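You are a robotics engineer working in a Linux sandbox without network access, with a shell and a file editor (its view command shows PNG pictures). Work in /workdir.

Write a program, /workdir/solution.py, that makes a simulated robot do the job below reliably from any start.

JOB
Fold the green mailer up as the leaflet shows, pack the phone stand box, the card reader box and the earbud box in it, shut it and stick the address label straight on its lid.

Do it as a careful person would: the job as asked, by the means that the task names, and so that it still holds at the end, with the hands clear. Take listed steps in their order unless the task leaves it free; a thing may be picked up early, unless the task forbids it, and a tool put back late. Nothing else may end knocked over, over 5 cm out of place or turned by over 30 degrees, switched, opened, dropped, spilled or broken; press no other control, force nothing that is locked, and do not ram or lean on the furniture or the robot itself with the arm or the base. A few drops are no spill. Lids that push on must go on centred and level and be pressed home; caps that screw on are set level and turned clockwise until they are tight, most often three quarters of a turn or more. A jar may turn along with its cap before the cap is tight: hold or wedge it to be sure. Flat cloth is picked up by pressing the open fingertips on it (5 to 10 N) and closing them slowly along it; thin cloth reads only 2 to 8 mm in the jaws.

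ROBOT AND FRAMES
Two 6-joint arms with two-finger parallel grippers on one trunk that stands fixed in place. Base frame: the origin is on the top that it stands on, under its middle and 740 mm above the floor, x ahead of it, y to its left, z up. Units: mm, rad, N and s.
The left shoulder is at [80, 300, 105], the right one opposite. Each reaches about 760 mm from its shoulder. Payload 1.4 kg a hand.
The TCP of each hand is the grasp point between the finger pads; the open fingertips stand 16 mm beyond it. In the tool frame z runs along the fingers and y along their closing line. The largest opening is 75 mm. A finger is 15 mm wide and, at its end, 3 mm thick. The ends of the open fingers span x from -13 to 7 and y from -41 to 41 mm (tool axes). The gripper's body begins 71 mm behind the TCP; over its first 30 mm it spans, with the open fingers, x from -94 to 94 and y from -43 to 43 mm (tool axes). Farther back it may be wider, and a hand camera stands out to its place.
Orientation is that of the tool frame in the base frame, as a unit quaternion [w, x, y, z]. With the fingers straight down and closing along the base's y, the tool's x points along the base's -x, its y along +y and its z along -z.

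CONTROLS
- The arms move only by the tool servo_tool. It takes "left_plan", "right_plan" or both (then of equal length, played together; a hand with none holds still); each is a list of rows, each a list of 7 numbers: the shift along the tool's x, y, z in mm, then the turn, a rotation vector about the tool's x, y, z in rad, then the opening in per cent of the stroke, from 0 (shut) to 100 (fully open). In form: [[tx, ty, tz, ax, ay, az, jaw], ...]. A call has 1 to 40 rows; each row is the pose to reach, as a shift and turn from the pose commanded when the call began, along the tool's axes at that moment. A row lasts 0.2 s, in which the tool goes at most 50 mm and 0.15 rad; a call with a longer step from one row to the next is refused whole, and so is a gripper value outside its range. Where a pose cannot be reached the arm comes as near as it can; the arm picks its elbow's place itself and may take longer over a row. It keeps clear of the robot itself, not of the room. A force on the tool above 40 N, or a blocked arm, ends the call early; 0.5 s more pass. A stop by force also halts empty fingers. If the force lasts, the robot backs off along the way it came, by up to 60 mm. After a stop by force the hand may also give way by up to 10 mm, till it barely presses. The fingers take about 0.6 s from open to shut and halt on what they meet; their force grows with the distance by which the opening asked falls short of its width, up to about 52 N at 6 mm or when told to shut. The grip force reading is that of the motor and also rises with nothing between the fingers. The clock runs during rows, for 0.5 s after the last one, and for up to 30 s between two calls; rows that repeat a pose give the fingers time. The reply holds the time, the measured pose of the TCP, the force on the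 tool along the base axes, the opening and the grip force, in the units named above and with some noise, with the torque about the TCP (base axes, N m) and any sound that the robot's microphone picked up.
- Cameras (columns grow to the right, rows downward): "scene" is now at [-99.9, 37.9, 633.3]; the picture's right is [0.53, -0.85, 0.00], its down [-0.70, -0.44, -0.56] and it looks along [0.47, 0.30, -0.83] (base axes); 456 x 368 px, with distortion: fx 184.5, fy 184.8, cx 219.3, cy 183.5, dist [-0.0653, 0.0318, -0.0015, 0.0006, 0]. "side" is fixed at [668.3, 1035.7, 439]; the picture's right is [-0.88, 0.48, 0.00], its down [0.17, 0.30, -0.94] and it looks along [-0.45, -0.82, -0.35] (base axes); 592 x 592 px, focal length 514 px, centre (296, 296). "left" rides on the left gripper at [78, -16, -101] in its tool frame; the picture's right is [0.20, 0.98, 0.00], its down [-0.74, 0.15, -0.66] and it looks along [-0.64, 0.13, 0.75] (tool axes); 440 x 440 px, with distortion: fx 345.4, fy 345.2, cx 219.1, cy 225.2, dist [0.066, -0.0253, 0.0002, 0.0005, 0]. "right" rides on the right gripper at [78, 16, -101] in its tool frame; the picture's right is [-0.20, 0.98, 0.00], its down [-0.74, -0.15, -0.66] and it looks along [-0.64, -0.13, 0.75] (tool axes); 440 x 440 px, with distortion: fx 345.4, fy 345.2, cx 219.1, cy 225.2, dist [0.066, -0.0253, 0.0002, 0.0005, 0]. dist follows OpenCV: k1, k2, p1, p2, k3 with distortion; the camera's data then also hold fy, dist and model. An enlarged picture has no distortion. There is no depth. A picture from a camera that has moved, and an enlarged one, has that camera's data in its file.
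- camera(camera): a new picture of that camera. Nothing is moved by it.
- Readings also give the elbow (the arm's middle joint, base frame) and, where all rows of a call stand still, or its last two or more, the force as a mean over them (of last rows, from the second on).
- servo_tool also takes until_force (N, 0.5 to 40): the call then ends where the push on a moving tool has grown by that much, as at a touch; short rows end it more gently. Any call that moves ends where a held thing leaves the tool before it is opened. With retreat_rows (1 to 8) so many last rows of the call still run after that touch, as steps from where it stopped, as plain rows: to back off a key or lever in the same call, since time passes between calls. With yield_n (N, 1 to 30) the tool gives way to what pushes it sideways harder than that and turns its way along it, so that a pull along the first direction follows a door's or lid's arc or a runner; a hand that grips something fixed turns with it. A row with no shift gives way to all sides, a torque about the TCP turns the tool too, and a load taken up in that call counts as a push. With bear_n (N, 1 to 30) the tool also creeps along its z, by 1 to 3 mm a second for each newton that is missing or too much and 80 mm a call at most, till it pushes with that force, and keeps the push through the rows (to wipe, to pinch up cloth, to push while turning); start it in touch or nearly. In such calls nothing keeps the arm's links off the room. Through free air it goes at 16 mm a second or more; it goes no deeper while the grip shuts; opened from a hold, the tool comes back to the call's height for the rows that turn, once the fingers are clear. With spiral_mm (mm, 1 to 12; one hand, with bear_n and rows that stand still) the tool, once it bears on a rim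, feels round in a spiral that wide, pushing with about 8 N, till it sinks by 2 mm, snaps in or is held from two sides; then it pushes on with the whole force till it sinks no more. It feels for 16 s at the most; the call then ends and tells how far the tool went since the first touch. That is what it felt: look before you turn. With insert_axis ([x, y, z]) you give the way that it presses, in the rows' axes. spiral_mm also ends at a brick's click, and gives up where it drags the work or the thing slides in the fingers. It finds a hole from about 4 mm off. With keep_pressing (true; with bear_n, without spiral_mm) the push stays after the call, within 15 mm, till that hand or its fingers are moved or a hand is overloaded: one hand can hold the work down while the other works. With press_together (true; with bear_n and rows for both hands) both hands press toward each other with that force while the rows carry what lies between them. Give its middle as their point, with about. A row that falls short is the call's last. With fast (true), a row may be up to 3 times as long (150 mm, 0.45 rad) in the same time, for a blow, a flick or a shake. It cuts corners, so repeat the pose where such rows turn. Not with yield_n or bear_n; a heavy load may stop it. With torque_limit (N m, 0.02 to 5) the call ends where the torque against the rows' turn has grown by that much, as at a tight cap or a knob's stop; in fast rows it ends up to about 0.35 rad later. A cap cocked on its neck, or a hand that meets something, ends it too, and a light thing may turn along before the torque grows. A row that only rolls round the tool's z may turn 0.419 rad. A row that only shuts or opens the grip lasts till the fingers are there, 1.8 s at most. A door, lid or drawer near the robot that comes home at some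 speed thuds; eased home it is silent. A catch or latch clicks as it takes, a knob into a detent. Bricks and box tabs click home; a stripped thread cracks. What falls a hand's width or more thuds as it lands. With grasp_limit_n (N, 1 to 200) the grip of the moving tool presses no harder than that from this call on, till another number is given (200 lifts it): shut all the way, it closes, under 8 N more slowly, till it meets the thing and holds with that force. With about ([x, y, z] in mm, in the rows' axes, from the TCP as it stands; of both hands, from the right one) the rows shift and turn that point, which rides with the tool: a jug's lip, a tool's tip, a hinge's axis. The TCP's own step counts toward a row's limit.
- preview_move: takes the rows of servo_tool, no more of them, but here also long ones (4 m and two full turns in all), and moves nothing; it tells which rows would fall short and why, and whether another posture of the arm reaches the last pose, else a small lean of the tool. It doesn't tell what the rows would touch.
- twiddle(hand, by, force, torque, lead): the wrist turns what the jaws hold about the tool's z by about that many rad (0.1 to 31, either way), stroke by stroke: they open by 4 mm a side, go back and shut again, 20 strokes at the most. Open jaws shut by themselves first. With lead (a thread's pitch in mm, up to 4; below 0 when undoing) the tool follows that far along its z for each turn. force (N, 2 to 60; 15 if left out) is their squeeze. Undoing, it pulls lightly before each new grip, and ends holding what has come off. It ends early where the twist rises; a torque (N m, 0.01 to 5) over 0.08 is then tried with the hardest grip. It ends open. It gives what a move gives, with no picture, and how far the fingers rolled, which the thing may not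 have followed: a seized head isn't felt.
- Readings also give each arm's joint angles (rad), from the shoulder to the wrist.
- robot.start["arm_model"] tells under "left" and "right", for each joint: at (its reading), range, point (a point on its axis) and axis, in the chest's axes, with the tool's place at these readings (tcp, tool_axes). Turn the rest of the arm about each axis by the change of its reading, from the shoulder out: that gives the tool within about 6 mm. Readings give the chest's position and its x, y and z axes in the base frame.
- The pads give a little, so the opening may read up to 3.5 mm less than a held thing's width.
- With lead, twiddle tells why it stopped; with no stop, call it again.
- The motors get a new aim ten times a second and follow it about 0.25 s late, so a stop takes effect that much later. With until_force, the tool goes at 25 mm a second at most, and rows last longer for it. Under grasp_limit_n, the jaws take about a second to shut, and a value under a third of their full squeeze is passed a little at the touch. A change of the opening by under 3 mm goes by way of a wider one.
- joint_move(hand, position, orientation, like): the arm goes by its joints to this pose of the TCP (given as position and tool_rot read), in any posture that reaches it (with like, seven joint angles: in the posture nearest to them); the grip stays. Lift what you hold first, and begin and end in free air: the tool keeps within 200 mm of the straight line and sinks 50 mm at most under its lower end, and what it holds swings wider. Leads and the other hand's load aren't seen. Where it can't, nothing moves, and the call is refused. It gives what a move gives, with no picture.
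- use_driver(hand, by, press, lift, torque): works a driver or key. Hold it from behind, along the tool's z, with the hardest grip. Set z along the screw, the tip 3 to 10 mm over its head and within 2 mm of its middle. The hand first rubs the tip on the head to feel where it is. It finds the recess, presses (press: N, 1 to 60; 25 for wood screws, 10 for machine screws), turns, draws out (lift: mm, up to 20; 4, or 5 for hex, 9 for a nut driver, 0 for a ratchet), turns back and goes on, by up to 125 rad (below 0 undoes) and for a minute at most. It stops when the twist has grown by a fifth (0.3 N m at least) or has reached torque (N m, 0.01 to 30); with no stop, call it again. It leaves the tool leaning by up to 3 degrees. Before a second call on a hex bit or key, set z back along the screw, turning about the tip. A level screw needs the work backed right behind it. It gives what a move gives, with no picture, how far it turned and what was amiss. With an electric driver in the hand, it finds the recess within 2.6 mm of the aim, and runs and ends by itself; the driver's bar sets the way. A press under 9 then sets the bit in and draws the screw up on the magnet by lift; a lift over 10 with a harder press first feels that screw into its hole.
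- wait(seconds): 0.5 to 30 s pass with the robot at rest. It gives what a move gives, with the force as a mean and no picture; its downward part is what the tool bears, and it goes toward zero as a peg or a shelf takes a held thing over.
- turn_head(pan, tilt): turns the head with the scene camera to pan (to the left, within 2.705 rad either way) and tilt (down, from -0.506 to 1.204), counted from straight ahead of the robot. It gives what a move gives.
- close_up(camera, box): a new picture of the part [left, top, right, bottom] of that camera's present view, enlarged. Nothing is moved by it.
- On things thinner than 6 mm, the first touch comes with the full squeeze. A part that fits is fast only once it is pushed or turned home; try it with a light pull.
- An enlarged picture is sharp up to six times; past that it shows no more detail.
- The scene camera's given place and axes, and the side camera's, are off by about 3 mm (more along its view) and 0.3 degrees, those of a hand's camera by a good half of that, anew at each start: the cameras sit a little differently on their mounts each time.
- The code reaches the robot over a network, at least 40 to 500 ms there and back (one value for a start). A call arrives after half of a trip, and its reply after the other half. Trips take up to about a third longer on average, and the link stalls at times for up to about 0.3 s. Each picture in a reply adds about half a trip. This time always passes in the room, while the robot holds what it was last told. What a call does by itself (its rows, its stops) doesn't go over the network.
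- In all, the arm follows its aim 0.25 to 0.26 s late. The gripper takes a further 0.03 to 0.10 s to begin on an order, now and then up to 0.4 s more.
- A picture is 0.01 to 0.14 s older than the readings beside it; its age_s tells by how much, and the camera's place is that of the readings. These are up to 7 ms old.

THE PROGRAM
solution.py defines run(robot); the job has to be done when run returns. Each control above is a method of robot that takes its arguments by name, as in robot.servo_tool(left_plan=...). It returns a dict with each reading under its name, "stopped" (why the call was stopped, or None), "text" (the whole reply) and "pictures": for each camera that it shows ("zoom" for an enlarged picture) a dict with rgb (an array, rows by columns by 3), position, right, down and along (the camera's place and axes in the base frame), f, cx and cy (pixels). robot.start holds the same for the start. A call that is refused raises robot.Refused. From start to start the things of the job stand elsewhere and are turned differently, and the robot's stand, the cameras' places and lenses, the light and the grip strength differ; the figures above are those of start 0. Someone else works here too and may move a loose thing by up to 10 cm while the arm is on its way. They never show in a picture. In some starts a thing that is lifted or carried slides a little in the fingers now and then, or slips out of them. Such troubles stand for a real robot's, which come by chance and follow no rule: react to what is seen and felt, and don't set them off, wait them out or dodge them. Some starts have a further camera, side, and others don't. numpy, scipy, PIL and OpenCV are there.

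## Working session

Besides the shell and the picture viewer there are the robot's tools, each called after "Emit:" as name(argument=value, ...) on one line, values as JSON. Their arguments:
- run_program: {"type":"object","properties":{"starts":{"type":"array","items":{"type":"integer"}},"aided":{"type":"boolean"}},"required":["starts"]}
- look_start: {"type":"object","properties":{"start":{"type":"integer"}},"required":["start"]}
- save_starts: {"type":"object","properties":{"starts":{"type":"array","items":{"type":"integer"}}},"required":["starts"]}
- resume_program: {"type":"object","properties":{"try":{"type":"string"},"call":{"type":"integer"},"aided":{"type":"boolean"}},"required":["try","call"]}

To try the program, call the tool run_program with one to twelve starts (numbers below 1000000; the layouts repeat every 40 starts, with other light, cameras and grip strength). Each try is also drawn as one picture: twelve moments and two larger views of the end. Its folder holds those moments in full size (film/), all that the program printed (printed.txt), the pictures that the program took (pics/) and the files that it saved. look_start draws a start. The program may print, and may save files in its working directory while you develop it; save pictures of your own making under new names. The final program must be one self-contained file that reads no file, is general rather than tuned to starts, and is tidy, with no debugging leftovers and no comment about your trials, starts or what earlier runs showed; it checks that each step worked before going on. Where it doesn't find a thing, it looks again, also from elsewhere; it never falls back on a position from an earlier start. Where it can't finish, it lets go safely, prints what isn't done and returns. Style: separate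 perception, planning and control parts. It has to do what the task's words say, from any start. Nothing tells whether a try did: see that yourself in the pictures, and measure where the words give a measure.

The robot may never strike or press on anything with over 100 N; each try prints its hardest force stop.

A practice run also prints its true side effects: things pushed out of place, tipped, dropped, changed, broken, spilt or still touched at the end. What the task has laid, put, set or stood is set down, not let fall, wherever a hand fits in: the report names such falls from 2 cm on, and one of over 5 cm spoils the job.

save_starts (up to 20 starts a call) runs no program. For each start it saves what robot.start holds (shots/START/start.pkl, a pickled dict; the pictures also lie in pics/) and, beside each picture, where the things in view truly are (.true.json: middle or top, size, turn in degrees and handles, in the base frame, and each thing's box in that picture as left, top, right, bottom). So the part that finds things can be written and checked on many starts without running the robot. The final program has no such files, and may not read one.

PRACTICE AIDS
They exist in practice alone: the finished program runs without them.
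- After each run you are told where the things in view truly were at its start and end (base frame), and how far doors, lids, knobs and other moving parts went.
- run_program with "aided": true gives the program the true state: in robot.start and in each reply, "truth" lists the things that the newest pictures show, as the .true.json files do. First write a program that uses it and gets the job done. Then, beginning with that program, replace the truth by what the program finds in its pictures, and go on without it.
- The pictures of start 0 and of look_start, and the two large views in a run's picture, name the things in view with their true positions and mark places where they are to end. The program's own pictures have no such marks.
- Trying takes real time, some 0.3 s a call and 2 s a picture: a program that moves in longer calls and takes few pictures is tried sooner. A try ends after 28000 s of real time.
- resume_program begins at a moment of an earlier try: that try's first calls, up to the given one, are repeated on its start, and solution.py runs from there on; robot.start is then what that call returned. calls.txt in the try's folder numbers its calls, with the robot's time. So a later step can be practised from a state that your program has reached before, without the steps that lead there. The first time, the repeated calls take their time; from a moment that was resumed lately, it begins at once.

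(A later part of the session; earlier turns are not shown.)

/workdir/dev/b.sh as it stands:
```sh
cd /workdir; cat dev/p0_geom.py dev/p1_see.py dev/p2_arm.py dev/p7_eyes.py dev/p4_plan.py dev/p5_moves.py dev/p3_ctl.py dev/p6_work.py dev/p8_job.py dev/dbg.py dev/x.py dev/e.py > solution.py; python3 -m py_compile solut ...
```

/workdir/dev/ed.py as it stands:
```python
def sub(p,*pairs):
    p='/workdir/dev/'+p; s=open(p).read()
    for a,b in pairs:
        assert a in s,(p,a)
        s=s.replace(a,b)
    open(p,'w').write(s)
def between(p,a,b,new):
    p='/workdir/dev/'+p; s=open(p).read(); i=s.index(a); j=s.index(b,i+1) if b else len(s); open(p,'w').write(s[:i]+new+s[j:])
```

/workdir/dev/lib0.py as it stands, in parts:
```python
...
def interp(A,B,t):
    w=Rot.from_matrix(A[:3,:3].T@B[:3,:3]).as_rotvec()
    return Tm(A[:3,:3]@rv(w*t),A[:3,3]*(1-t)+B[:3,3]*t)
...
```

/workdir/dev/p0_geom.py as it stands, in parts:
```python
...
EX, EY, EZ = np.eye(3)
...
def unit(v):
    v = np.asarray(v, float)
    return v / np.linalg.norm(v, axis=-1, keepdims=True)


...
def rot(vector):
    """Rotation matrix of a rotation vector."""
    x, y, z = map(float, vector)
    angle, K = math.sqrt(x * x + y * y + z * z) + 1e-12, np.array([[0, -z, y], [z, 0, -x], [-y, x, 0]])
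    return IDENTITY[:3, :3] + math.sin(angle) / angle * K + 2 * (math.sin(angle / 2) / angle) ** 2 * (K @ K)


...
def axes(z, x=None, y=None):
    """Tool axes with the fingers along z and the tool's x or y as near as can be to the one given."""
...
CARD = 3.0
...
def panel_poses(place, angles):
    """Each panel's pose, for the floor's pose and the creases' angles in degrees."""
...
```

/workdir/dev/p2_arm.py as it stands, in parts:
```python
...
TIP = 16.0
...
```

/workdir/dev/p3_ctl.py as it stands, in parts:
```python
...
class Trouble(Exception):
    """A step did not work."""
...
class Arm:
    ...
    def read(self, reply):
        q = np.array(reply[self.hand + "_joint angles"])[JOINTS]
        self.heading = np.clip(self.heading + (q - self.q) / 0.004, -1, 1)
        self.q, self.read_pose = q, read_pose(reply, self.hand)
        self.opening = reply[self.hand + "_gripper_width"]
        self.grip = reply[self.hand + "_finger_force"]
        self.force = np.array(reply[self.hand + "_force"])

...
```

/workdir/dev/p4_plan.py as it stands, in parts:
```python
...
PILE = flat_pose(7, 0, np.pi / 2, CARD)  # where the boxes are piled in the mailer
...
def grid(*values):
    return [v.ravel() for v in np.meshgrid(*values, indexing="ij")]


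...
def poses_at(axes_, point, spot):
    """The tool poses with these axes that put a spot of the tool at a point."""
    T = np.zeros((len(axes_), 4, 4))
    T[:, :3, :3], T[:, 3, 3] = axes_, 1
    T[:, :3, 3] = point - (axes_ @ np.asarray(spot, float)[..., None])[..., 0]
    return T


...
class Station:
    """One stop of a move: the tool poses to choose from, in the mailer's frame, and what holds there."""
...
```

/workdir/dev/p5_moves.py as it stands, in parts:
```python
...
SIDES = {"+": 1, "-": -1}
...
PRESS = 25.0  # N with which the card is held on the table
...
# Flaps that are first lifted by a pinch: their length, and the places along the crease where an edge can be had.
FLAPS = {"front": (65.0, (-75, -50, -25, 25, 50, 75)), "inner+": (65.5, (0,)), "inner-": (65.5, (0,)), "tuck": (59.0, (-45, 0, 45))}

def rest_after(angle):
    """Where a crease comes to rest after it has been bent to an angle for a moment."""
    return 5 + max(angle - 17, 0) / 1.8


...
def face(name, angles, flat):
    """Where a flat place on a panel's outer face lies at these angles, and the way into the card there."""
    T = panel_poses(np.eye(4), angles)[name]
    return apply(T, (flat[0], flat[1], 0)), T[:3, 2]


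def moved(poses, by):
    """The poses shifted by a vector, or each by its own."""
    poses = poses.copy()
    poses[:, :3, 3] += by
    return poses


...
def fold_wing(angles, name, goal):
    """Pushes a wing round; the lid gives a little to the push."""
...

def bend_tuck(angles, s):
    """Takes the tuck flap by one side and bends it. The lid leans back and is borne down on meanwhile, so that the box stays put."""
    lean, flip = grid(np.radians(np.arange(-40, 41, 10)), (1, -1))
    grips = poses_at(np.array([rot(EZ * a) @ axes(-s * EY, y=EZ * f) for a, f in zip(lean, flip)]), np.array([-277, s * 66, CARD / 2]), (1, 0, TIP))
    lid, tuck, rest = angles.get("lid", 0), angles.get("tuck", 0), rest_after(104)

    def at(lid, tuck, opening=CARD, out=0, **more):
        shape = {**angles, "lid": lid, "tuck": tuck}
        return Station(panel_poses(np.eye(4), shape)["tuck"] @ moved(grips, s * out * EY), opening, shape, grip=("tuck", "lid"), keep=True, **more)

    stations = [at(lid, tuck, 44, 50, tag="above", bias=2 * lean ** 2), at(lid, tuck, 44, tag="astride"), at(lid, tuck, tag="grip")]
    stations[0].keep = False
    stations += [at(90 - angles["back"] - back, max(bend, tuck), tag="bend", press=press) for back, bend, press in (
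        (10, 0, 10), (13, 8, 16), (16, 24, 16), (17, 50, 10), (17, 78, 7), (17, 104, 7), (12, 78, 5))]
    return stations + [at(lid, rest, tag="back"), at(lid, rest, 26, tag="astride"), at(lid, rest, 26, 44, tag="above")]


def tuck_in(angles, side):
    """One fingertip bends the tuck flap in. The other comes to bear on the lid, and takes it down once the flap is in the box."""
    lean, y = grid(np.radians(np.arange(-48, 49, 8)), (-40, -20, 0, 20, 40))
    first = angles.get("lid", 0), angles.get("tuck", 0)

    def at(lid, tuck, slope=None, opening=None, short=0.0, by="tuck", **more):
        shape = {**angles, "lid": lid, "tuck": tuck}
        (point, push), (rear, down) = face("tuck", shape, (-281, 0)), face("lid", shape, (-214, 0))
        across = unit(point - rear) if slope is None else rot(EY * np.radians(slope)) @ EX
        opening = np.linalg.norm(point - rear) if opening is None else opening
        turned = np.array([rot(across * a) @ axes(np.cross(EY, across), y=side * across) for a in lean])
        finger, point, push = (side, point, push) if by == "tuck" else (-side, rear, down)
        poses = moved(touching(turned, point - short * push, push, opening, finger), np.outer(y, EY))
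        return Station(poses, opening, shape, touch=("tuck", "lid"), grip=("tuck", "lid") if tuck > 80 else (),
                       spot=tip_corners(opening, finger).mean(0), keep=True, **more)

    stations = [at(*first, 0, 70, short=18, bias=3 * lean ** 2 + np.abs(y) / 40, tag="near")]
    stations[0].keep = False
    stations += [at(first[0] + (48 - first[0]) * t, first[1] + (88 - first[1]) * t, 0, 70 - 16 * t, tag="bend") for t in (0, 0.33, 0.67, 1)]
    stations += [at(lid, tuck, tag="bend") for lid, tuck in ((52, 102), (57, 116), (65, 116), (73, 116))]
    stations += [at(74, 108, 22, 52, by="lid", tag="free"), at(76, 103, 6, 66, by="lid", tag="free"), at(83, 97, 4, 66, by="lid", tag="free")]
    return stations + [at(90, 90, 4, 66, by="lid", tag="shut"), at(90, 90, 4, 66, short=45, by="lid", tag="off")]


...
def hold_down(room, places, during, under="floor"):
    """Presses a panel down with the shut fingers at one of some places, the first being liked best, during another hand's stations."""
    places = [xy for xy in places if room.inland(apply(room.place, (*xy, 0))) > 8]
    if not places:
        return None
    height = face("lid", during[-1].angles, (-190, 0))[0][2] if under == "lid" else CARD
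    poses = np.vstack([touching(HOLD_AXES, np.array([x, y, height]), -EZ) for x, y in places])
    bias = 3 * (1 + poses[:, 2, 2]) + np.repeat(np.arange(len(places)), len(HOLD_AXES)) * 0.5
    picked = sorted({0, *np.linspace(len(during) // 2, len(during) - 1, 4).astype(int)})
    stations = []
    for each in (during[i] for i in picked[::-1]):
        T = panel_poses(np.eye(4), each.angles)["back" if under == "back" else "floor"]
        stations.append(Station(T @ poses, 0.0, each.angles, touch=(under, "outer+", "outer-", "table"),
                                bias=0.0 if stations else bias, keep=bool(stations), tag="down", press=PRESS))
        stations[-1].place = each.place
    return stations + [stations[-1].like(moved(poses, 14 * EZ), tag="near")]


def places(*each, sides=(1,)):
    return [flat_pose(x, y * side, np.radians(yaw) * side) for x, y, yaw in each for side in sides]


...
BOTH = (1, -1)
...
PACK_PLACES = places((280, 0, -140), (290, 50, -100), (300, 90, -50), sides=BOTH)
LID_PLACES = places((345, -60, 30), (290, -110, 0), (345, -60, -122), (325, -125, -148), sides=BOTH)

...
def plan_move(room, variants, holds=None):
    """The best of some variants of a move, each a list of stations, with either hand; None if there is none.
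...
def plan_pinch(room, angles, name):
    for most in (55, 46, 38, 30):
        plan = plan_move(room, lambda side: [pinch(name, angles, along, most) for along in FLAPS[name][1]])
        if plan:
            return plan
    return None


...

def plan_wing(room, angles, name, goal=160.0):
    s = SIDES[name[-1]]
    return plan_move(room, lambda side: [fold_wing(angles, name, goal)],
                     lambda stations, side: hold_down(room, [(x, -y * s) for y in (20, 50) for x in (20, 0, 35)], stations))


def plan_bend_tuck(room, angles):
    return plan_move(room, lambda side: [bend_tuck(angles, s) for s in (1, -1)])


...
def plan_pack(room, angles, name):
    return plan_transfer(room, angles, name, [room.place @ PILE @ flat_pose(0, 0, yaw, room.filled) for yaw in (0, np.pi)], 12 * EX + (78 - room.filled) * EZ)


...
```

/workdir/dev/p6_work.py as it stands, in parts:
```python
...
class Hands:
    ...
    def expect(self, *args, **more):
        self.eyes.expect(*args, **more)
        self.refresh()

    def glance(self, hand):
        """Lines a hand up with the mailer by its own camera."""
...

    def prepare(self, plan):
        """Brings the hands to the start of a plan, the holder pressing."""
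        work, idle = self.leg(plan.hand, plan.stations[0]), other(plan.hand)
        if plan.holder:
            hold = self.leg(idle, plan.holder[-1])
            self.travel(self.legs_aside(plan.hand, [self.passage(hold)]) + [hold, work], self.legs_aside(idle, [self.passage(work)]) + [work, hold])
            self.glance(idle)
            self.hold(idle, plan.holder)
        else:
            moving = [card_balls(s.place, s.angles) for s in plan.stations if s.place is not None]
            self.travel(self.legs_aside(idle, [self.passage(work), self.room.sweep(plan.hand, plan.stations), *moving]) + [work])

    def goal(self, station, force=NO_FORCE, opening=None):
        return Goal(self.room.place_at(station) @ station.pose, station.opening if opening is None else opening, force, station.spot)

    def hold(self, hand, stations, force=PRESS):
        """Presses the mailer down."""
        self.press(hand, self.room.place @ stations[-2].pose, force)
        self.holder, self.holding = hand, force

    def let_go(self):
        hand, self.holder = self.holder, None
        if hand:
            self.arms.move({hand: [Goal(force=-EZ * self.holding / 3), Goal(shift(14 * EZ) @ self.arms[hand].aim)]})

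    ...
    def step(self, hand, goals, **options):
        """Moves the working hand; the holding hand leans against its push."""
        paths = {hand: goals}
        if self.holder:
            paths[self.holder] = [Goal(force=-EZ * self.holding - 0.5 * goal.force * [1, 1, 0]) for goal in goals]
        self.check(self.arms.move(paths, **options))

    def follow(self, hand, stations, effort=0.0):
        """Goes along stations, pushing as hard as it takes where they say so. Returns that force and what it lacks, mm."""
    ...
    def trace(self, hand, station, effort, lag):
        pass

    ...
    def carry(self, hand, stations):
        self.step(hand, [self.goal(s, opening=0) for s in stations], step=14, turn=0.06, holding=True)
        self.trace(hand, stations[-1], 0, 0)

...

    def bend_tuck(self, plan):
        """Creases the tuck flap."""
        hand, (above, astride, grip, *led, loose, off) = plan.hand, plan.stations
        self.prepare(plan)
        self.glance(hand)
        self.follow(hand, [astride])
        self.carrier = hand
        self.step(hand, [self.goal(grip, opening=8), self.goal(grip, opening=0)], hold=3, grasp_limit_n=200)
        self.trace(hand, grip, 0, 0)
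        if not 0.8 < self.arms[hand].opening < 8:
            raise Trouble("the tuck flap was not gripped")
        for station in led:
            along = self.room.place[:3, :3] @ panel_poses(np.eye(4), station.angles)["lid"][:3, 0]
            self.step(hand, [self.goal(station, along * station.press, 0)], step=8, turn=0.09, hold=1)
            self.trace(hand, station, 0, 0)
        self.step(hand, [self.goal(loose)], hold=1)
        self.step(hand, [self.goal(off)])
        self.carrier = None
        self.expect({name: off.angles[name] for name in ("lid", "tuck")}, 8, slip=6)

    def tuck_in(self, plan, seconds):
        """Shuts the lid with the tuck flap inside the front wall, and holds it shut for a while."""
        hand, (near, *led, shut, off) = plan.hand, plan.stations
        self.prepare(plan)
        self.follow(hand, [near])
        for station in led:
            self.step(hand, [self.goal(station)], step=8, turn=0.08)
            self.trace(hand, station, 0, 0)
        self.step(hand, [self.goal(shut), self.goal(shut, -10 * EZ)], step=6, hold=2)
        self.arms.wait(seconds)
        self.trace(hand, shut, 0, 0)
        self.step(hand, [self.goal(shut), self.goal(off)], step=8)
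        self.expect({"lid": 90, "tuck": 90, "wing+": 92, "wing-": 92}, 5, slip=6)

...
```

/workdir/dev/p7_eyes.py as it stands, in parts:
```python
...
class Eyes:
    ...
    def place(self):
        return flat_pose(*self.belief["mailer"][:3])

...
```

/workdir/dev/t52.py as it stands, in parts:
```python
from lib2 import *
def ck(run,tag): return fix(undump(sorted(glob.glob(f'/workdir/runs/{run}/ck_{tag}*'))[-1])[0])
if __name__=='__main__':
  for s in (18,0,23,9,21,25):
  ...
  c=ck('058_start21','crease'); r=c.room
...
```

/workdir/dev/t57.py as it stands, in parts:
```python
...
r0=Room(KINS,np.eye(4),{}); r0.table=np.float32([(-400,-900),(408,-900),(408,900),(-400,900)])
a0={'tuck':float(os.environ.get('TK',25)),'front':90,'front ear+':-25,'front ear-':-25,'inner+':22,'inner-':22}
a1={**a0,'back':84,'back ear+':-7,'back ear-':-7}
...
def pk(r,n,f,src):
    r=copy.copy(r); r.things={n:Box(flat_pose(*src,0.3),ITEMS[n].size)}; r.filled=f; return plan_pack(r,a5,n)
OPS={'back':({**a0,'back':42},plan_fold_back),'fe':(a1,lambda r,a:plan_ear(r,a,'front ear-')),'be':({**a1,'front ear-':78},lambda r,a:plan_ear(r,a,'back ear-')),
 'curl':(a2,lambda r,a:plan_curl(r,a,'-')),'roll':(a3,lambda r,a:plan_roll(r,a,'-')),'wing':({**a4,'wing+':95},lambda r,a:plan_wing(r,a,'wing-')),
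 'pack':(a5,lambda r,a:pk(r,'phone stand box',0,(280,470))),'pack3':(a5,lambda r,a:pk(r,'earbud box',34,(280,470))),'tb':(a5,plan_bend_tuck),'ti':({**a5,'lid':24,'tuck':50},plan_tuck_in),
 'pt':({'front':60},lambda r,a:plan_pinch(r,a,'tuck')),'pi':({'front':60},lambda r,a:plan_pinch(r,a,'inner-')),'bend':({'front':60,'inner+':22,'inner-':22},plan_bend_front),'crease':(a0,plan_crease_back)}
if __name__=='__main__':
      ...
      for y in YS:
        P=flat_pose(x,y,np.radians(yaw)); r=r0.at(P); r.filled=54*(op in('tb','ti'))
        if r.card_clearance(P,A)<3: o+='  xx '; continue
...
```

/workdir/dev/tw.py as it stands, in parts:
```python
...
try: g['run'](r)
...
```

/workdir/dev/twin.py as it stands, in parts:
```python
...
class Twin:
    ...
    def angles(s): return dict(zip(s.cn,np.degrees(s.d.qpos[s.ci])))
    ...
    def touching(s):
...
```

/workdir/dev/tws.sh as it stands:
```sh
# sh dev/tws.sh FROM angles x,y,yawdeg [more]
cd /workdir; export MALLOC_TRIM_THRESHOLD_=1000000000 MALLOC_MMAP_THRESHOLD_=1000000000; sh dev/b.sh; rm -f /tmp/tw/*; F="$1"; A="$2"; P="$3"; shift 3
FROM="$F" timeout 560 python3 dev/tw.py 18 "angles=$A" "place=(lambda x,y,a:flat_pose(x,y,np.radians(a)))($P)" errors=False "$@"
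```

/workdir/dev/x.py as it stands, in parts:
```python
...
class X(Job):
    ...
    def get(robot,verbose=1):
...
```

```bash
cd /workdir/dev; cat > e1.py <<'E'
from ed import *
between('p5_moves.py','def bend_tuck(angles, s):','def tuck_in(angles, side):','''def bend_tuck(angles, s, most):
    """Takes the tuck flap by one side and bends it."""
    lean, flip = grid(np.radians(np.arange(-40, 41, 10)), (1, -1))
    grips = poses_at(np.array([rot(EZ * a) @ axes(-s * EY, y=EZ * f) for a, f in zip(lean, flip)]), np.array([-277, s * 66, CARD / 2]), (1, 0, TIP))
    first, rest = angles.get("tuck", 0), rest_after(most)

    def at(tuck, opening=CARD, out=0, **more):
        shape = {**angles, "tuck": tuck}
        return Station(panel_poses(np.eye(4), shape)["tuck"] @ moved(grips, s * out * EY), opening, shape, grip=("tuck", "lid"), keep=True, **more)

    stations = [at(first, 44, 50, tag="above", bias=2 * lean ** 2), at(first, 44, tag="astride"), at(first, tag="grip")]
    stations[0].keep = False
    stations += [at(a, tag="bend") for a in (*np.linspace(first, most, 5)[1:], (most + rest) / 2, rest)]
    return stations + [at(rest, 26, tag="astride"), at(rest, 26, 44, tag="above")]


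''')
sub('p5_moves.py',(', "tuck": (59.0, (-45, 0, 45))}','}'),
('''    stations += [at(first[0] + (48 - first[0]) * t, first[1] + (88 - first[1]) * t, 0, 70 - 16 * t, tag="bend") for t in (0, 0.33, 0.67, 1)]
    stations += [at(lid, tuck, tag="bend") for lid, tuck in ((52, 102), (57, 116), (65, 116), (73, 116))]
''','''    stations += [at(max(lid, first[0]), max(tuck, first[1]), -10, opening, tag="bend") for lid, tuck, opening in (
        (*first, 70), (5, 72, 68), (12, 88, 62), (20, 102, 52))]
    stations += [at(max(lid, first[0]), tuck, tag="bend") for lid, tuck in ((28, 113), (42, 116), (57, 116), (65, 116), (73, 116))]
'''),('at(*first, 0, 70, short=18','at(*first, -10, 70, short=18'),
('''    height = face("lid", during[-1].angles, (-190, 0))[0][2] if under == "lid" else CARD
''','''    height = face("lid", during[-1].angles, (-190, 0))[0][2] if under == "lid" else CARD + room.filled
'''),
('''    return plan_move(room, lambda side: [bend_tuck(angles, s) for s in (1, -1)])
''','''    """The other hand holds the mailer down by the pile in it."""
    return plan_move(room, lambda side: [bend_tuck(angles, s, 104) for s in (1, -1)],
                     lambda stations, side: hold_down(room, [PILE[:2, 3]], stations, "pile"))
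'''),
('LID_PLACES = places((345, -60, 30), (290, -110, 0), (345, -60, -122), (325, -125, -148), sides=BOTH)','LID_PLACES = places((290, -90, -150), (325, -80, -130), (345, 80, -30), (290, -110, 0), sides=BOTH)'))
between('p6_work.py','    def bend_tuck(self, plan):','    def tuck_in(self','''    def bend_tuck(self, plan):
        """Creases the tuck flap in the fingers."""
        hand, (above, astride, grip, *bending, loose, off) = plan.hand, plan.stations
        self.prepare(plan, 15)
        self.glance(hand)
        self.follow(hand, [astride])
        self.carrier = hand
        self.step(hand, [self.goal(grip, opening=8), self.goal(grip, opening=0)], hold=3, grasp_limit_n=200)
        self.trace(hand, grip, 0, 0)
        if not 0.8 < self.arms[hand].opening < 8:
            raise Trouble("the tuck flap was not gripped")
        self.carry(hand, bending[:4])
        self.carry(hand, bending[4:])
        self.step(hand, [self.goal(loose)], hold=1)
        self.step(hand, [self.goal(off)])
        self.carrier = None
        self.let_go()
        self.expect({name: off.angles.get(name, 0) for name in ("lid", "tuck")}, 8, slip=4)

''')
sub('p6_work.py',('def prepare(self, plan):','def prepare(self, plan, force=PRESS):'),('self.hold(idle, plan.holder)','self.hold(idle, plan.holder, force)'))
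sub('t57.py',("os.environ.get('TK',25)","os.environ.get('TK',0)"),("'lid':24,'tuck':50","'lid':0,'tuck':55"),("'pt':({'front':60},lambda r,a:plan_pinch(r,a,'tuck')),",""))
E
python3 e1.py; sh b.sh; export MALLOC_TRIM_THRESHOLD_=1000000000 MALLOC_MMAP_THRESHOLD_=1000000000; XS="(270,310,345)" timeout 500 python3 t57.py ti "range(-180,1,20)"; cat box.txt
```

```text
ti (270, 310, 345) (-120, -60, 0, 60, 120)
-180  l0.5 l0.4 r0.4 r0.4 r0.5|  --  l0.5 r0.4 r0.5  -- |  --   --   --   --   -- |
-160  l0.3 l0.3 l0.3 l0.3 l0.5| l0.4 l0.3 l0.3 l0.3 l0.4| l0.4 l0.4 l0.3 l0.3 l0.4|
-140  l0.3 l0.2 l0.2 l0.3 l0.3| l0.3 l0.3 l0.2 l0.3 l0.3| l0.3 l0.3 l0.3 l0.3 l0.3|
-120  l0.4 l0.3 l0.3 l0.2 l0.2| l0.4 l0.3 l0.2 l0.2 l0.2| l0.4 l0.3 l0.2 l0.2 l0.2|
-100   --   --  l0.4 l0.3 l0.3| r0.6  --  l0.4 l0.3 l0.3| r0.4  --  l0.4 l0.3 l0.2|
 -80  r0.4 r0.4  --   --  l0.5| r0.3 r0.4 r0.4  --  l0.4| r0.3 r0.3 r0.5  --  l0.4|
 -60  r0.3 r0.3 r0.3 r0.4  -- | r0.3 r0.3 r0.3 r0.4  -- | r0.2 r0.3 r0.3 r0.4  -- |
 -40  r0.2 r0.2 r0.3 r0.3 r0.4| r0.2 r0.2 r0.2 r0.3 r0.4| r0.2 r0.2 r0.2 r0.3 r0.4|
 -20  r0.3 r0.2 r0.2 r0.2 r0.3| r0.3 r0.3 r0.2 r0.2 r0.3| r0.3 r0.3 r0.3 r0.3 r0.3|
   0  l0.3 l0.3 r0.3 r0.3 r0.3| l0.4 l0.4 r0.4 r0.4 r0.4| l0.5 l0.4 r0.4 r0.4 r0.5|
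'front':89,'back':87,'front ear+':90,'back ear+':90,'front ear-':90,'back ear-':90,'outer+':90,'outer-':90,'inner+':100,'inner-':100,'top+':80,'top-':80
```

```bash
cd /workdir; sh dev/tws.sh tb "{$(cat dev/box.txt),'wing+':94,'wing-':94,'lid':-4}" 290,-90,-150 "items='in'"; cut -c1-170 /tmp/tw/log.txt | head -70
```

```text
Trouble('the lid panel did not stay folded')
sim 75s real 19s calls 30 peak 30N hits {}
  SOUND heard: click
  SOUND heard: click
PLAN left 1.1 b91 d-10 -> b83 d-7 hold [7. 1.]b164 d64
  feel -0.1
  astride [-83 -66 217] e [0 0 0] f0 l0.0 w44.0 g0 [1 0 0] M[0 0] y-0 t0 
  grip [-83 -66 217] e [0 0 0] f0 l0.0 w2.7 g52 [-6  2 -1] M[0 0] y-0 t0 
  bend [-48 -66 186] e [2 0 2] f0 l0.0 w2.3 g52 [3 2 6] M[-4  0] y-2 t0 lid=5 tuck=96 wing-=99
  bend [-58 -66 201] e [ 1  0 -7] f0 l0.0 w2.7 g52 [ 1 -2 -7] M[-4  0] y-2 t0 back=90 tuck=47 wing-=99
DONE tb call 17 t=37 [293. -88.] -152 front=90 back=90 tuck=46 fe+=90 be+=90 outer+=90 top+=80 inner+=100 wing+=94 fe-=90 be-=90 outer-=90 top-=80 inner-=100 wing-=99
PLAN left 0.3 b78 d49 -> b95 d50 
  near [-59   0 228] e [0 0 0] f0 l0.0 w70.0 g0 [1 3 0] M[0 0] y-0 t0 
  bend [-46   0 215] e [0 0 0] f0 l0.0 w70.0 g0 [-3 -1 -1] M[0 0] y-0 t0 
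  bend [-22   0 203] e [0 0 2] f0 l0.0 w68.0 g0 [-2  1  0] M[0 0] y-0 t0 lid=6 tuck=65
  bend [ -3   1 189] e [1 1 3] f0 l0.0 w62.0 g0 [1 3 5] M[0 0] y-0 t0 lid=14 tuck=78
  bend [ 13   1 174] e [4 1 4] f0 l0.0 w52.1 g1 [ 1 -1  2] M[0 0] y-0 t0 lid=23 tuck=90
  bend [ 24   2 157] e [6 2 5] f0 l0.0 w39.7 g1 [ 1 -1  6] M[0 0] y-0 t0 lid=31 tuck=100
  bend [ 41   2 135] e [6 2 5] f0 l0.0 w38.3 g2 [-1 -1  6] M[-1  0] y0 t0 lid=44 tuck=102
  bend [ 52   4 105] e [5 4 3] f0 l0.0 w38.3 g2 [ 1 -1  1] M[-4  2] y0 t0 lid=60 tuck=100
  bend [55  4 90] e [4 4 2] f0 l0.0 w38.4 g3 [ 6 -1  5] M[-7  1] y0 t0 lid=68 tuck=95
  bend [57  3 73] e [4 3 1] f0 l0.0 w38.2 g1 [ 2 -5 -1] M[-12   1] y0 t0 lid=76 tuck=87
  free [19  2 99] e [0 2 2] f0 l0.0 w52.1 g1 [ 0 -1 -1] M[-15   1] y0 t0 lid=75 tuck=60
  free [16  1 97] e [-4  1  2] f0 l0.0 w66.1 g1 [-1 -2  2] M[-14   1] y0 t0 lid=76 tuck=53
  free [19  1 87] e [-3  1  2] f0 l0.0 w66.1 g1 [ 0 -3  4] M[-14   1] y0 t0 lid=82 tuck=52
  shut [21  1 75] e [-3  1  1] f0 l0.0 w66.1 g1 [-5 -2 12] M[-14   1] y0 t0 lid=89 tuck=30
shut_lid: the lid panel did not stay folded
Traceback (most recent call last):
  File "solution.py", line 2567, in attempt
    return step(*args)
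  File "solution.py", line 2747, in shut_lid
    self.confirm(plan.hand, {"lid": 85})
    ~~~~~~~~~~~~^^^^^^^^^^^^^^^^^^^^^^^^
  File "solution.py", line 2606, in confirm
    raise Trouble(f"the {name} panel did not stay folded")
solution.Trouble: the lid panel did not stay folded
```

```bash
cd /workdir/dev; cat > e1.py <<'E'
from ed import *
sub('p5_moves.py',('face("tuck", shape, (-281, 0)), face("lid", shape, (-214, 0))','face("tuck", shape, (-287, 0)), face("lid", shape, (-210, 0))'),
('''        (*first, 70), (5, 72, 68), (12, 88, 62), (20, 102, 52))]
    stations += [at(max(lid, first[0]), tuck, tag="bend") for lid, tuck in ((28, 113), (42, 116), (57, 116), (65, 116), (73, 116))]
    stations += [at(74, 108, 22, 52, by="lid", tag="free"), at(76, 103, 6, 66, by="lid", tag="free"), at(83, 97, 4, 66, by="lid", tag="free")]
    return stations + [at(90, 90, 4, 66, by="lid", tag="shut"), at(90, 90, 4, 66, short=45, by="lid", tag="off")]
''','''        (*first, 74), (5, 72, 72), (12, 88, 66), (20, 104, 56))]
    stations += [at(max(lid, first[0]), tuck, tag="bend") for lid, tuck in ((28, 117), (42, 119), (54, 119), (63, 119), (71, 118))]
    stations += [at(73, 108, 22, 58, by="lid", tag="free"), at(76, 103, 6, 70, by="lid", tag="free"), at(83, 97, 4, 70, by="lid", tag="free")]
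    return stations + [at(90, 90, 4, 70, by="lid", tag="shut"), at(90, 90, 4, 70, short=45, by="lid", tag="off")]
'''),('at(*first, -10, 70, short=18','at(*first, -10, 74, short=18'),('bend_tuck(angles, s, 104)','bend_tuck(angles, s, 118)'))
sub('p6_work.py',('''        for station in led:
            self.step(hand, [self.goal(station)], step=8, turn=0.08)
''','''        for station in led:
            along = self.room.place[:3, :3] @ panel_poses(np.eye(4), station.angles)["lid"][:3, 0]
            force = unit(along - EZ) * np.interp(station.angles["lid"], (0, 12, 42, 71), (2, 5, 5, 2))
            self.step(hand, [self.goal(station, force)], step=8, turn=0.08)
'''))
E
python3 e1.py; cd ..;  sh dev/tws.sh tb "{$(cat dev/box.txt),'wing+':94,'wing-':94,'lid':-4}" 290,-90,-150 "items='in'"; cut -c1-170 /tmp/tw/log.txt | head -30
```

```text
Trouble('stopped in row 35 (right hand): force 60 N')
sim 34s real 11s calls 11 peak 60N hits {}
  SOUND heard: click
  SOUND heard: click
PLAN left 1.4 b91 d-10 -> b82 d-6 hold [7. 1.]b164 d64
  feel -0.1
  astride [-83 -66 217] e [0 0 0] f0 l0.0 w44.0 g0 [1 0 0] M[0 0] y-0 t0 
  grip [-83 -66 217] e [0 0 0] f0 l0.0 w2.7 g52 [-6  2 -1] M[0 0] y-0 t0 
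crease_lid: stopped in row 35 (right hand): force 60 N
Traceback (most recent call last):
  File "solution.py", line 2360, in carry
    self.step(hand, [self.goal(s, opening=0) for s in stations], step=14, turn=0.06, holding=True)
    ~~~~~~~~~^^^^^^^^^^^^^^^^^^^^^^^^^^^^^^^^^^^^^^^^^^^^^^^^^^^^^^^^^^^^^^^^^^^^^^^^^^^^^^^^^^^^^
  File "solution.py", line 2267, in step
    self.check(self.arms.move(paths, **options))
    ~~~~~~~~~~^^^^^^^^^^^^^^^^^^^^^^^^^^^^^^^^^^
  File "solution.py", line 2180, in check
    raise Trouble(why)
solution.Trouble: stopped in row 35 (right hand): force 60 N
```

```bash
cd /workdir; sed -n 120,220p dev/twin.py
```

```text
                if not d.eq_active[k]:
                    p=apply(inv(s.body('floor'))@s.body('inner'+t_),(0,240*(1 if t_=='+' else -1),1.5))
                    if abs(p[1])>95 and p[2]<4 and d.joint('top'+t_).qpos[0]>1: d.eq_active[k]=1; s.sound.append('click')
            mujoco.mj_step(m,d,round(.02/P['dt']))
        for a,b,f,_ in s.contacts():
            k=(a.split('_')[0],b.split('_')[0])
            if (a.startswith(HANDS) and 'finger' not in a) or (b.startswith(HANDS) and 'finger' not in b) or (a.startswith(HANDS) and b.startswith(HANDS) and a[0]!=b[0]): s.hits[k]=max(s.hits.get(k,0),round(float(np.linalg.norm(f)),1))
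    def state(s): return s.d.qpos.copy(),s.plastic.copy(),s.d.ctrl.copy(),dict(s.cmd),dict(s.jaw),s.d.eq_active.copy()
    def load(s,x): s.d.qpos[:],s.plastic,s.d.ctrl[:],s.cmd,s.jaw,s.d.eq_active[:]=x; s.jnow=dict(s.jaw); s.run(.2); s.start.update(s.reply())
    def servo_tool(s,left_plan=None,right_plan=None,until_force=None,grasp_limit_n=None,fast=False):
        plans={h:np.array(p,float) for h,p in zip(HANDS,(left_plan,right_plan)) if p is not None}; s.calls+=1; s.run(.1); T0={h:s.cmd[h] for h in plans}; n=len(next(iter(plans.values())))
        Ts={h:[T0[h]]+[T0[h]@pose(rot(r[3:6]),r[:3]) for r in p] for h,p in plans.items()}; k=3 if fast else 1
        for h,p in plans.items():
            if len(p)!=n or not 1<=n<=40 or p[:,6].min()<0 or p[:,6].max()>100 or any(gap(a,b)[0]>50*k or gap(a,b)[1]>.15*k for a,b in zip(Ts[h],Ts[h][1:])): raise Refused('bad rows')
            if grasp_limit_n: s.limit[h]=grasp_limit_n
        stopped=None; f0={h:s.force(h) for h in plans}; text=''
        for i in range(n):
            to={}
            for h,p in plans.items():
                K=s.kin[h]; q=np.clip(K.solve(Ts[h][i+1])[0],K.low,K.high); to[h]=q+K.departure(q); s.cmd[h]=Ts[h][i+1]; s.jaw[h]=p[i,6]*.75
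                if gap(K.forward(q),s.cmd[h])[0]>5: s.cmd[h]=K.forward(q); text=f'{h} hand out of reach'
            s.run(.2 if not until_force else max(.2,max(gap(Ts[h][i],Ts[h][i+1])[0] for h in plans)/25),to)
            for h in plans:
                f=s.force(h); s.peak=max(s.peak,np.linalg.norm(f))
                if np.linalg.norm(f)>40 or (until_force and np.linalg.norm(f-f0[h])>until_force): stopped=f'stopped in row {i+1} ({h} hand): force {np.linalg.norm(f):.0f} N'
            if stopped:
                for h in plans: s.d.ctrl[s.ai[h]]=s.d.qpos[s.qi[h]]; s.cmd[h]=s.kin[h].forward(s.qread(h))
                break
        s.run(.5); return s.reply(stopped,text)
    def wait(s,seconds): s.run(min(seconds,5)); return s.reply()
    def turn_head(s,pan,tilt): s.head=[pan,tilt]; return s.reply()
    def camera(s,camera): s.run(.1); return {**s.reply(),'pictures':{camera:s.picture(camera)}}
    def close_up(s,camera,box): s.run(.1); return {**s.reply(),'pictures':{'zoom':s.picture(camera,box)}}
    def truth(s):
        M=s.body('floor'); o=[dict(name='green mailer',centre=list(apply(M,(0,0,1.5))),yaw=np.degrees(yaw_of(M))+90,tilt=np.degrees(np.arccos(min(1,M[2,2]))))]
        o+=[dict(name='green mailer '+TN[n],now=a,pivot=list(apply(s.body(n),PANELS[n].pivot))) for n,a in s.angles().items()]
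        return o+[dict(name=n,centre=list(s.body(n)[:3,3]),yaw=np.degrees(yaw_of(s.body(n)))) for n in s.loose]
    def reply(s,stopped=None,text=''):
        r={'stopped':stopped,'text':text+''.join('\nheard: '+x for x in s.sound),'time_s':s.d.time,'chest position':s.st['chest position'],'head pan, tilt':s.head,'pictures':{}}; s.sound=[]
        for h in HANDS:
            q=s.qread(h); T=s.kin[h].forward(q); r.update({h+'_position':list(T[:3,3]),h+'_tool_rot':Q(T[:3,:3]),h+'_force':list(s.force(h)+s.rng.normal(0,2,3)),h+'_gripper_width':2000*s.d.joint(h+'f1').qpos[0],h+'_finger_force':max(0,-s.d.actuator(h+'g').force[0]/2),h+'_joint angles':list(np.insert(q,2,0))})
        if s.aided: r['truth']=s.truth()
        if s.filming: s.shot(*s.filming)
        return r
    # ---- drawing
    def _faces(s):
        s.faces=[]; m=s.m
        for g in range(1,m.ngeom):
            t,z=m.geom_type[g],m.geom_size[g]*1000; n=m.geom(g).name
            if n in PANELS: continue
            if t==7: i=m.geom_dataid[g]; V=m.mesh_vert[m.mesh_vertadr[i]:m.mesh_vertadr[i]+m.mesh_vertnum[i]]*1000.
            elif t==6: V=np.array([(a,b,c) for a in(-1,1) for b in(-1,1) for c in(-1,1)])*z
            else: V=np.array([(z[0]*np.cos(a),z[0]*np.sin(a),c*(z[1]+(z[0]*.6 if t==3 else 0))) for a in np.arange(8)*np.pi/4 for c in(-1,1)])
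            H=ConvexHull(V); F=[]
            for e in np.unique(np.round(H.equations,3),axis=0):
                W=V[np.abs(V@e[:3]+e[3])<.2]
                if len(W)<3: continue
                c=W.mean(0); u=unit(W[0]-c); F.append((W[np.argsort(np.arctan2((W-c)@np.cross(e[:3],u),(W-c)@u))],e[:3],m.geom_rgba[g,:3]*255))
            s.faces.append((g,n,F))
        for n,p in PANELS.items():
            o=p.outline; col=np.array([78,128,92.]); F=[(np.c_[o,np.full(len(o),z)],EZ*(1 if z else -1),col) for z in(0,3)]; sg=np.sign(cv2.contourArea(o.astype(np.float32),True))
            for a,b in zip(o,np.roll(o,-1,0)): F.append((np.array([(*a,0),(*b,0),(*b,3),(*a,3)]),unit([(b-a)[1]*sg,(a-b)[0]*sg,0]),np.array([120,100,70.]) if any((a==c[0]).all() and (b==c[1]).all() for c in p.cuts) else col))
            if n=='floor': F+=[(np.c_[sl,np.full(4,3.05)],EZ,np.array([50,40,30.])) for sl in SLOTS]
            s.faces.append((None,n,F))
    def render(s,C,f,c,size):
        if s.faces is None: s._faces()
        W,H=size; im=np.empty((H,W,3),np.uint8); im[:]=(135,120,88); iz=np.zeros((H,W),np.float32); B=inv(C)
        for g,n,F in s.faces:
            T=B@(s.body(n) if g is None else pose(s.d.geom_xmat[g].reshape(3,3),s.d.geom_xpos[g]*1000))
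            for V,nr,col in F:
                N=T[:3,:3]@nr; P=apply(T,V); dd=N@P[0]
                if dd>-1e-3 or P[:,2].max()<8: continue
                if P[:,2].min()<8:
                    o=[]
                    for a,b in zip(P,np.roll(P,-1,0)):
                        if a[2]>=8: o.append(a)
                        if (a[2]>=8)!=(b[2]>=8): o.append(a+(b-a)*(8-a[2])/(b[2]-a[2]))
                    P=np.array(o)
                uv=P[:,:2]/P[:,2:]*f+c; lo=np.maximum(np.floor(uv.min(0)),0).astype(int); hi=np.minimum(np.ceil(uv.max(0))+1,size).astype(int)
                if (hi<=lo).any(): continue
                k=np.zeros((hi-lo)[::-1],np.uint8); cv2.fillPoly(k,[np.clip((uv-lo)*16,-3e5,3e5).astype(np.int32)],1,shift=4)
                z=((N[0]*(np.arange(lo[0],hi[0])-c[0])/f)[None]+(N[1]*(np.arange(lo[1],hi[1])-c[1])/f+N[2])[:,None])/dd; z=np.minimum(z,1/P[:,2].min())
                sl=np.s_[lo[1]:hi[1],lo[0]:hi[0]]; k=(k>0)&(z>iz[sl]); iz[sl][k]=z[k]; im[sl][k]=np.clip(col*(.72+.33*((C[:3,:3]@N)@[.3,.4,.86])),0,255)
        return im
    def picture(s,cam,box=None):
        p=s.st['pictures'][cam]
        if cam=='scene':
            pan,tilt=s.head; C=pose(rot(EZ*pan)@rot(EY*tilt)@np.array([[0,0,1],[-1,0,0],[0,-1,0.]]),np.array([-160,0,633.3-(tilt-.977)*64])+rot(EZ*pan)@EX*(71+(.977-tilt)*67)); true=C@s.scene_err
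        elif cam=='side': true=C=View(p).pose
        else: e=s.kin[cam].errors; C=s.kin[cam].forward(s.qread(cam))@s.mount[cam]; true=s.tool(cam)@s.mount[cam]@pose(rot(e[27:30]),e[24:27])
        f,c,size=p['f'],np.array([p['cx'],p['cy']]),np.array(p['rgb'].shape[1::-1])
        if box is not None: box=np.array(box,float); k=512/(box[2:]-box[:2]).max(); f,c,size=f*k,(c-box[:2])*k,np.round((box[2:]-box[:2])*k).astype(int)
        im=cv2.resize(s.render(true,2*f,2*c-.5,size*2),None,fx=.5,fy=.5,interpolation=cv2.INTER_AREA)
        return dict(rgb=im,position=C[:3,3],right=C[:3,0],down=C[:3,1],along=C[:3,2],f=f,cx=c[0],cy=c[1])
    def shot(s,az=30,el=35,half=200,at=(0,0,50),tag=''):
        M=s.body('floor'); M=flat_pose(*M[:2,3],yaw_of(M)); az,el=np.radians([az,el]); z=-M[:3,:3]@[np.cos(az)*np.cos(el),np.sin(az)*np.cos(el),np.sin(el)]
        im=s.render(pose(axes(z,y=-EZ),apply(M,at)-z*1200),160*1200/half,np.array([160.,140]),np.array([320,280]))[:,:,::-1].copy(); cv2.putText(im,f'{s.calls} {tag}',(3,14),0,.45,(0,255,255),1); s.film.append(im)
    def save(s,cols=5,most=20): montage([s.film[i] for i in np.unique(np.linspace(0,len(s.film)-1,most).round().astype(int))],cols)
```

```bash
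cd /workdir; python3 - <<'E'
import re
s=open('dev/twin.py').read()
s=s.replace("force {np.linalg.norm(f):.0f} N'","force {np.linalg.norm(f):.0f} N'; print('TOUCH',s.touching())")
open('dev/twin.py','w').write(s)
E
sh dev/tws.sh tb "{$(cat dev/box.txt),'wing+':94,'wing-':94,'lid':-4}" 290,-90,-150 "items='in'" "film=(80,25,220,(0,0,120))"; grep TOUCH /tmp/tw/log.txt; ls /tmp/tw /workdir/m.png
```

```text
Trouble('stopped in row 35 (right hand): force 60 N')
sim 34s real 11s calls 11 peak 60N hits {}
TOUCH left finger1|tuck 70.1, left finger-1|tuck 138.5, left finger-1|wing- 70.3, earbud box|right finger-1 60.3, floor|inner+ 16.8, floor|inner- 16.8, phone stand box|floor 72.4, front ear+|outer+ 0.6, front ear+|inner+ 1.0, front ear-|outer- 0.6, front ear-|inner- 0.8, back ear+|top+ 5.4, back ear+|inner+ 1.5, back ear-|top- 5.4, back ear-|inner- 1.4, phone stand box|card reader box 67.1, card reader box|earbud box 63.9
/workdir/m.png

/tmp/tw:
log.txt
```

```bash
cd /workdir/dev; cat > e1.py <<'E'
from ed import *
sub('p5_moves.py',('''                     lambda stations, side: hold_down(room, [(x, -y * s) for y in (20, 50) for x in (20, 0, 35)], stations))
''','''                     lambda stations, side: hold_down(room, [PILE[:2, 3]], stations, "pile"))
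'''),('''def plan_wing(room, angles, name, goal=160.0):
    s = SIDES[name[-1]]
''','''def plan_wing(room, angles, name, goal=160.0):
'''))
sub('t57.py',("'wing':({**a4,'wing+':95}","'wing':({**a4,'wing+':95,'tuck':60}"),("'tb':(a5,","'tb':(a4,"),("('tb','ti')","('tb','ti','wing')"),("plan_pack(r,a5,n)","plan_pack(r,a4,n)"),("'pack':(a5","'pack':(a4"),("'pack3':(a5","'pack3':(a4"))
E
python3 e1.py; sh b.sh; export MALLOC_TRIM_THRESHOLD_=1000000000 MALLOC_MMAP_THRESHOLD_=1000000000; (XS="(270,310,345)" timeout 550 python3 t57.py wing "range(-180,180,20)" > /tmp/o1 &  XS="(270,310,345)" timeout 550 python3 t57.py tb,pack "range(-180,1,20)" > /tmp/o2; wait); cat /tmp/o1 /tmp/o2
```

```text
wing (270, 310, 345) (-120, -60, 0, 60, 120)
-180  l1.2 l1.2 l1.2 l1.1 l1.3| l1.2 l1.1 l1.2 l1.1 l1.3| l1.2 l1.3 l1.2 l1.1 l1.4|
-160  l1.1 l1.0 l1.3 l1.2 l1.4| l1.1 l1.0 l1.3 l1.3 l1.1| l0.9 l1.0 l1.2 l1.1 l1.3|
-140  l1.1 l1.1 l1.3 l1.4 l1.6| l1.1 l1.0 l1.3 l1.3 l1.4| l0.9 l1.0 l1.2 l1.2 l1.3|
-120  l1.0 l0.9 l1.1 l1.5 l2.3| l0.9 l1.0 l1.0 l1.2 l1.5| l0.9 l1.1 l1.2 l1.2 l1.4|
-100  l1.2 l1.2 l1.1 l1.2 l2.4| l1.0 l0.9 l0.9 l1.0 l1.6| l0.9 l0.9 l0.9 l0.9 l1.2|
 -80  l1.5 l1.4 l1.4 l1.3 l1.5| l2.6 l1.2 l1.2 l1.1 l1.2|  --  l1.2 l1.0 l0.9 l1.0|
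 -60   --   --   --  l1.7 l1.6|  --   --   --  l1.4 l1.3|  --   --  l1.4 l1.2 l1.1|
 -40  r2.7 r1.9 r1.9 r1.9 r2.2|  --   --   --   --   -- |  --   --   --   --   -- |
 -20  r2.3 r1.3 r1.1 r1.0 r1.1| r1.6 r1.1 r1.0 r1.1 r1.2| r1.3 r1.3 r1.3 r1.3 r1.4|
   0  r1.2 r1.0 r0.8 r0.8 r0.8| r1.0 r0.8 r0.8 r0.8 r0.8| r1.0 r0.8 r0.8 r0.8 r0.9|
  20  r1.2 r0.9 r0.8 r0.8 r0.8| r1.1 r0.9 r0.9 r0.8 r0.8| r1.1 r0.9 r0.9 r0.8 r0.8|
  40   --   --  r1.1 r0.9 r0.9|  --   --   --  r1.0 r1.0|  --   --   --  r1.2 r1.1|
 160  l1.2 l1.3 l1.1  --   -- | l1.2 l1.2 l1.2  --   -- | l1.2 l1.3 l1.5  --   -- |
tb (270, 310, 345) (-120, -60, 0, 60, 120)
-180  l0.4  --   --   --  r0.4| l0.4  --   --   --  r0.4| l0.4  --   --   --  r0.4|
 -60   --   --   --   --  r1.2|  --   --   --   --   -- |  --   --   --   --   -- |
pack (270, 310, 345) (-120, -60, 0, 60, 120)
-160  l0.4 l0.4 l0.4 l0.4  -- | l0.5 l0.4 l0.5  --   -- |  --  l0.6  --   --   -- |
-140  l0.5 l0.4 l0.3 l0.3 l0.3| l0.6 l0.4 l0.3 l0.3 l0.3|  --  l0.4 l0.4 l0.3 l0.4|
-120  l0.5 l0.4 l0.3 l0.3 l0.3|  --  l0.4 l0.3 l0.3 l0.3|  --  l0.4 l0.4 l0.3 l0.3|
-100   --  l0.4 l0.3 l0.3 l0.3|  --  l0.4 l0.4 l0.3 l0.3|  --  l0.5 l0.4 l0.3 l0.3|
 -80   --  l0.5 l0.4 l0.3 l0.3|  --  l0.5 l0.4 l0.3 l0.3|  --  l0.7 l0.4 l0.4 l0.3|
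 -60   --  l0.6 l0.4 l0.4 l0.3|  --   --  l0.4 l0.4 l0.3|  --   --  l0.5 l0.4 l0.3|
 -40   --  l0.5 l0.4 l0.4 l0.4|  --  l0.7 l0.4 l0.4 l0.4|  --   --  l0.5 l0.4 l0.4|
 -20  l0.7 l0.4 l0.4 l0.3 l0.3|  --  l0.5 l0.4 l0.4 l0.3|  --  l0.6 l0.4 l0.4 l0.4|
   0  l0.5 l0.4 l0.3 l0.3 l0.3|  --  l0.4 l0.4 l0.3 l0.3|  --  l0.5 l0.4 l0.4 l0.3|
```

```bash
cd /workdir/dev; cat > e1.py <<'E'
from ed import *
sub('p5_moves.py',('''def plan_wing(room, angles, name, goal=160.0):
    return plan_move(room, lambda side: [fold_wing(angles, name, goal)],
                     lambda stations, side: hold_down(room, [PILE[:2, 3]], stations, "pile"))
''','''def plan_wing(room, angles, name, goal=160.0):
    s = SIDES[name[-1]]
    return plan_move(room, lambda side: [fold_wing(angles, name, goal)],
                     lambda stations, side: hold_down(room, [(x, -y * s) for y in (20, 50) for x in (20, 0, 35)], stations))
'''),('bend_tuck(angles, s, 118)','bend_tuck(angles, s, 106)'),('np.array([-277, s * 66, CARD / 2])','np.array([-277, s * 69, CARD / 2])'))
sub('t57.py',("'wing':({**a4,'wing+':95,'tuck':60}","'wing':({**a4,'wing+':95}"),("'tb':(a4,","'tb':(a5,"),("('tb','ti','wing')","('tb','ti')"),("plan_pack(r,a4,n)","plan_pack(r,a5,n)"),("'pack':(a4","'pack':(a5"),("'pack3':(a4","'pack3':(a5"))
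E
python3 e1.py; cd ..; sh dev/tws.sh tb "{$(cat dev/box.txt),'wing+':94,'wing-':94,'lid':-4}" 290,-90,-150 "items='in'" "film=(80,15,150,(0,0,120))"; cut -c1-170 /tmp/tw/log.txt | head -30
```

```text
KeyError('label')
sim 69s real 16s calls 29 peak 16N hits {}
  SOUND heard: click
  SOUND heard: click
PLAN left 0.6 b87 d20 -> b105 d13 hold [ 7. -1.]b-135 d51
  feel 0.0
  astride [-83 -69 217] e [0 0 0] f0 l0.0 w44.0 g0 [-1  1 -1] M[0 0] y0 t0 
  grip [-83 -68 217] e [0 0 0] f0 l0.0 w2.7 g52 [ 2 -1 -2] M[0 0] y0 t0 
  bend [-48 -68 183] e [3 1 1] f0 l0.0 w2.5 g52 [-1 -1  2] M[-1  0] y-1 t0 tuck=104
  bend [-57 -68 208] e [1 1 1] f0 l0.0 w2.6 g52 [ 1  3 -1] M[-1  0] y-1 t0 tuck=53
DONE tb call 16 t=32 [291. -90.] -151 front=90 back=87 lid=-3 tuck=53 fe+=90 be+=90 outer+=90 top+=80 inner+=100 wing+=94 fe-=90 be-=90 outer-=90 top-=80 inner-=100 wing-
PLAN left 0.3 b78 d49 -> b95 d50 
  near [-65   0 231] e [0 0 0] f0 l0.0 w74.0 g0 [ 2  2 -1] M[0 0] y-0 t0 
  bend [-53  -2 216] e [ 0 -2 -2] f0 l0.0 w74.0 g0 [1 2 0] M[0 0] y-0 t0 
  bend [-25  -1 202] e [ 0 -1 -2] f0 l0.0 w72.0 g0 [-3 -1  1] M[0 0] y-0 t0 back=90 lid=3 tuck=73
  bend [ -8  -1 185] e [-1 -1 -2] f0 l0.0 w66.0 g0 [-1  2  1] M[0 0] y-0 t0 back=90 lid=10 tuck=92
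  bend [  7  -1 167] e [ 1 -1 -1] f0 l0.0 w56.1 g1 [2 4 6] M[0 0] y-0 t0 back=90 lid=20 tuck=107
  bend [ 16  -1 149] e [ 2 -1 -1] f0 l0.0 w42.9 g1 [2 0 3] M[0 0] y-0 t0 back=90 lid=29 tuck=121
  bend [ 32  -1 127] e [ 2 -1 -1] f0 l0.0 w41.8 g1 [2 0 5] M[0 0] y-0 t0 back=90 lid=43 tuck=123
  bend [ 41  -2 104] e [ 1 -2 -2] f0 l0.0 w41.9 g2 [-1  0  4] M[-7  0] y-0 t0 back=90 lid=56 tuck=114
  bend [45 -2 88] e [ 0 -2 -2] f0 l0.0 w41.9 g2 [ 1 -1  0] M[-8  0] y-0 t0 back=90 lid=64 tuck=113
  bend [47 -1 73] e [ 0 -1 -1] f0 l0.0 w42.4 g2 [ 5 -2  4] M[-9  0] y-0 t0 back=90 lid=72 tuck=111
  free [  6  -2 102] e [-5 -2  1] f0 l0.0 w58.1 g1 [-2 -5  0] M[-12   1] y-0 t0 front=86 back=90 lid=70 tuck=99
  free [ 4 -2 98] e [-7 -2  1] f0 l0.0 w70.1 g1 [-2 -1 -1] M[-11   0] y-0 t0 front=86 back=90 lid=73 tuck=99
  free [ 7 -2 89] e [-8 -2  1] f0 l0.0 w70.1 g1 [-1 -3  3] M[-10   0] y-0 t0 front=86 back=90 lid=79 tuck=97
  shut [17 -6 69] e [ 0 -6 -9] f0 l0.0 w70.0 g0 [-2 -2  3] M[-9  0] y0 t0 front=86 back=90 lid=93 tuck=87
DONE ti call 39 t=69 [299. -86.] -151 front=86 back=90 lid=93 tuck=87 fe+=90 be+=90 outer+=90 top+=80 inner+=100 wing+=94 fe-=90 be-=90 outer-=90 top-=80 inner-=100 wing-
Traceback (most recent call last):
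  File "solution.py", line 2569, in attempt
    return step(*args)
  File "solution.py", line 2752, in stick_label
    plan = self.planned(plan_label(self.room, self.angles, flat_pose(*self.eyes.belief["label"])))
```

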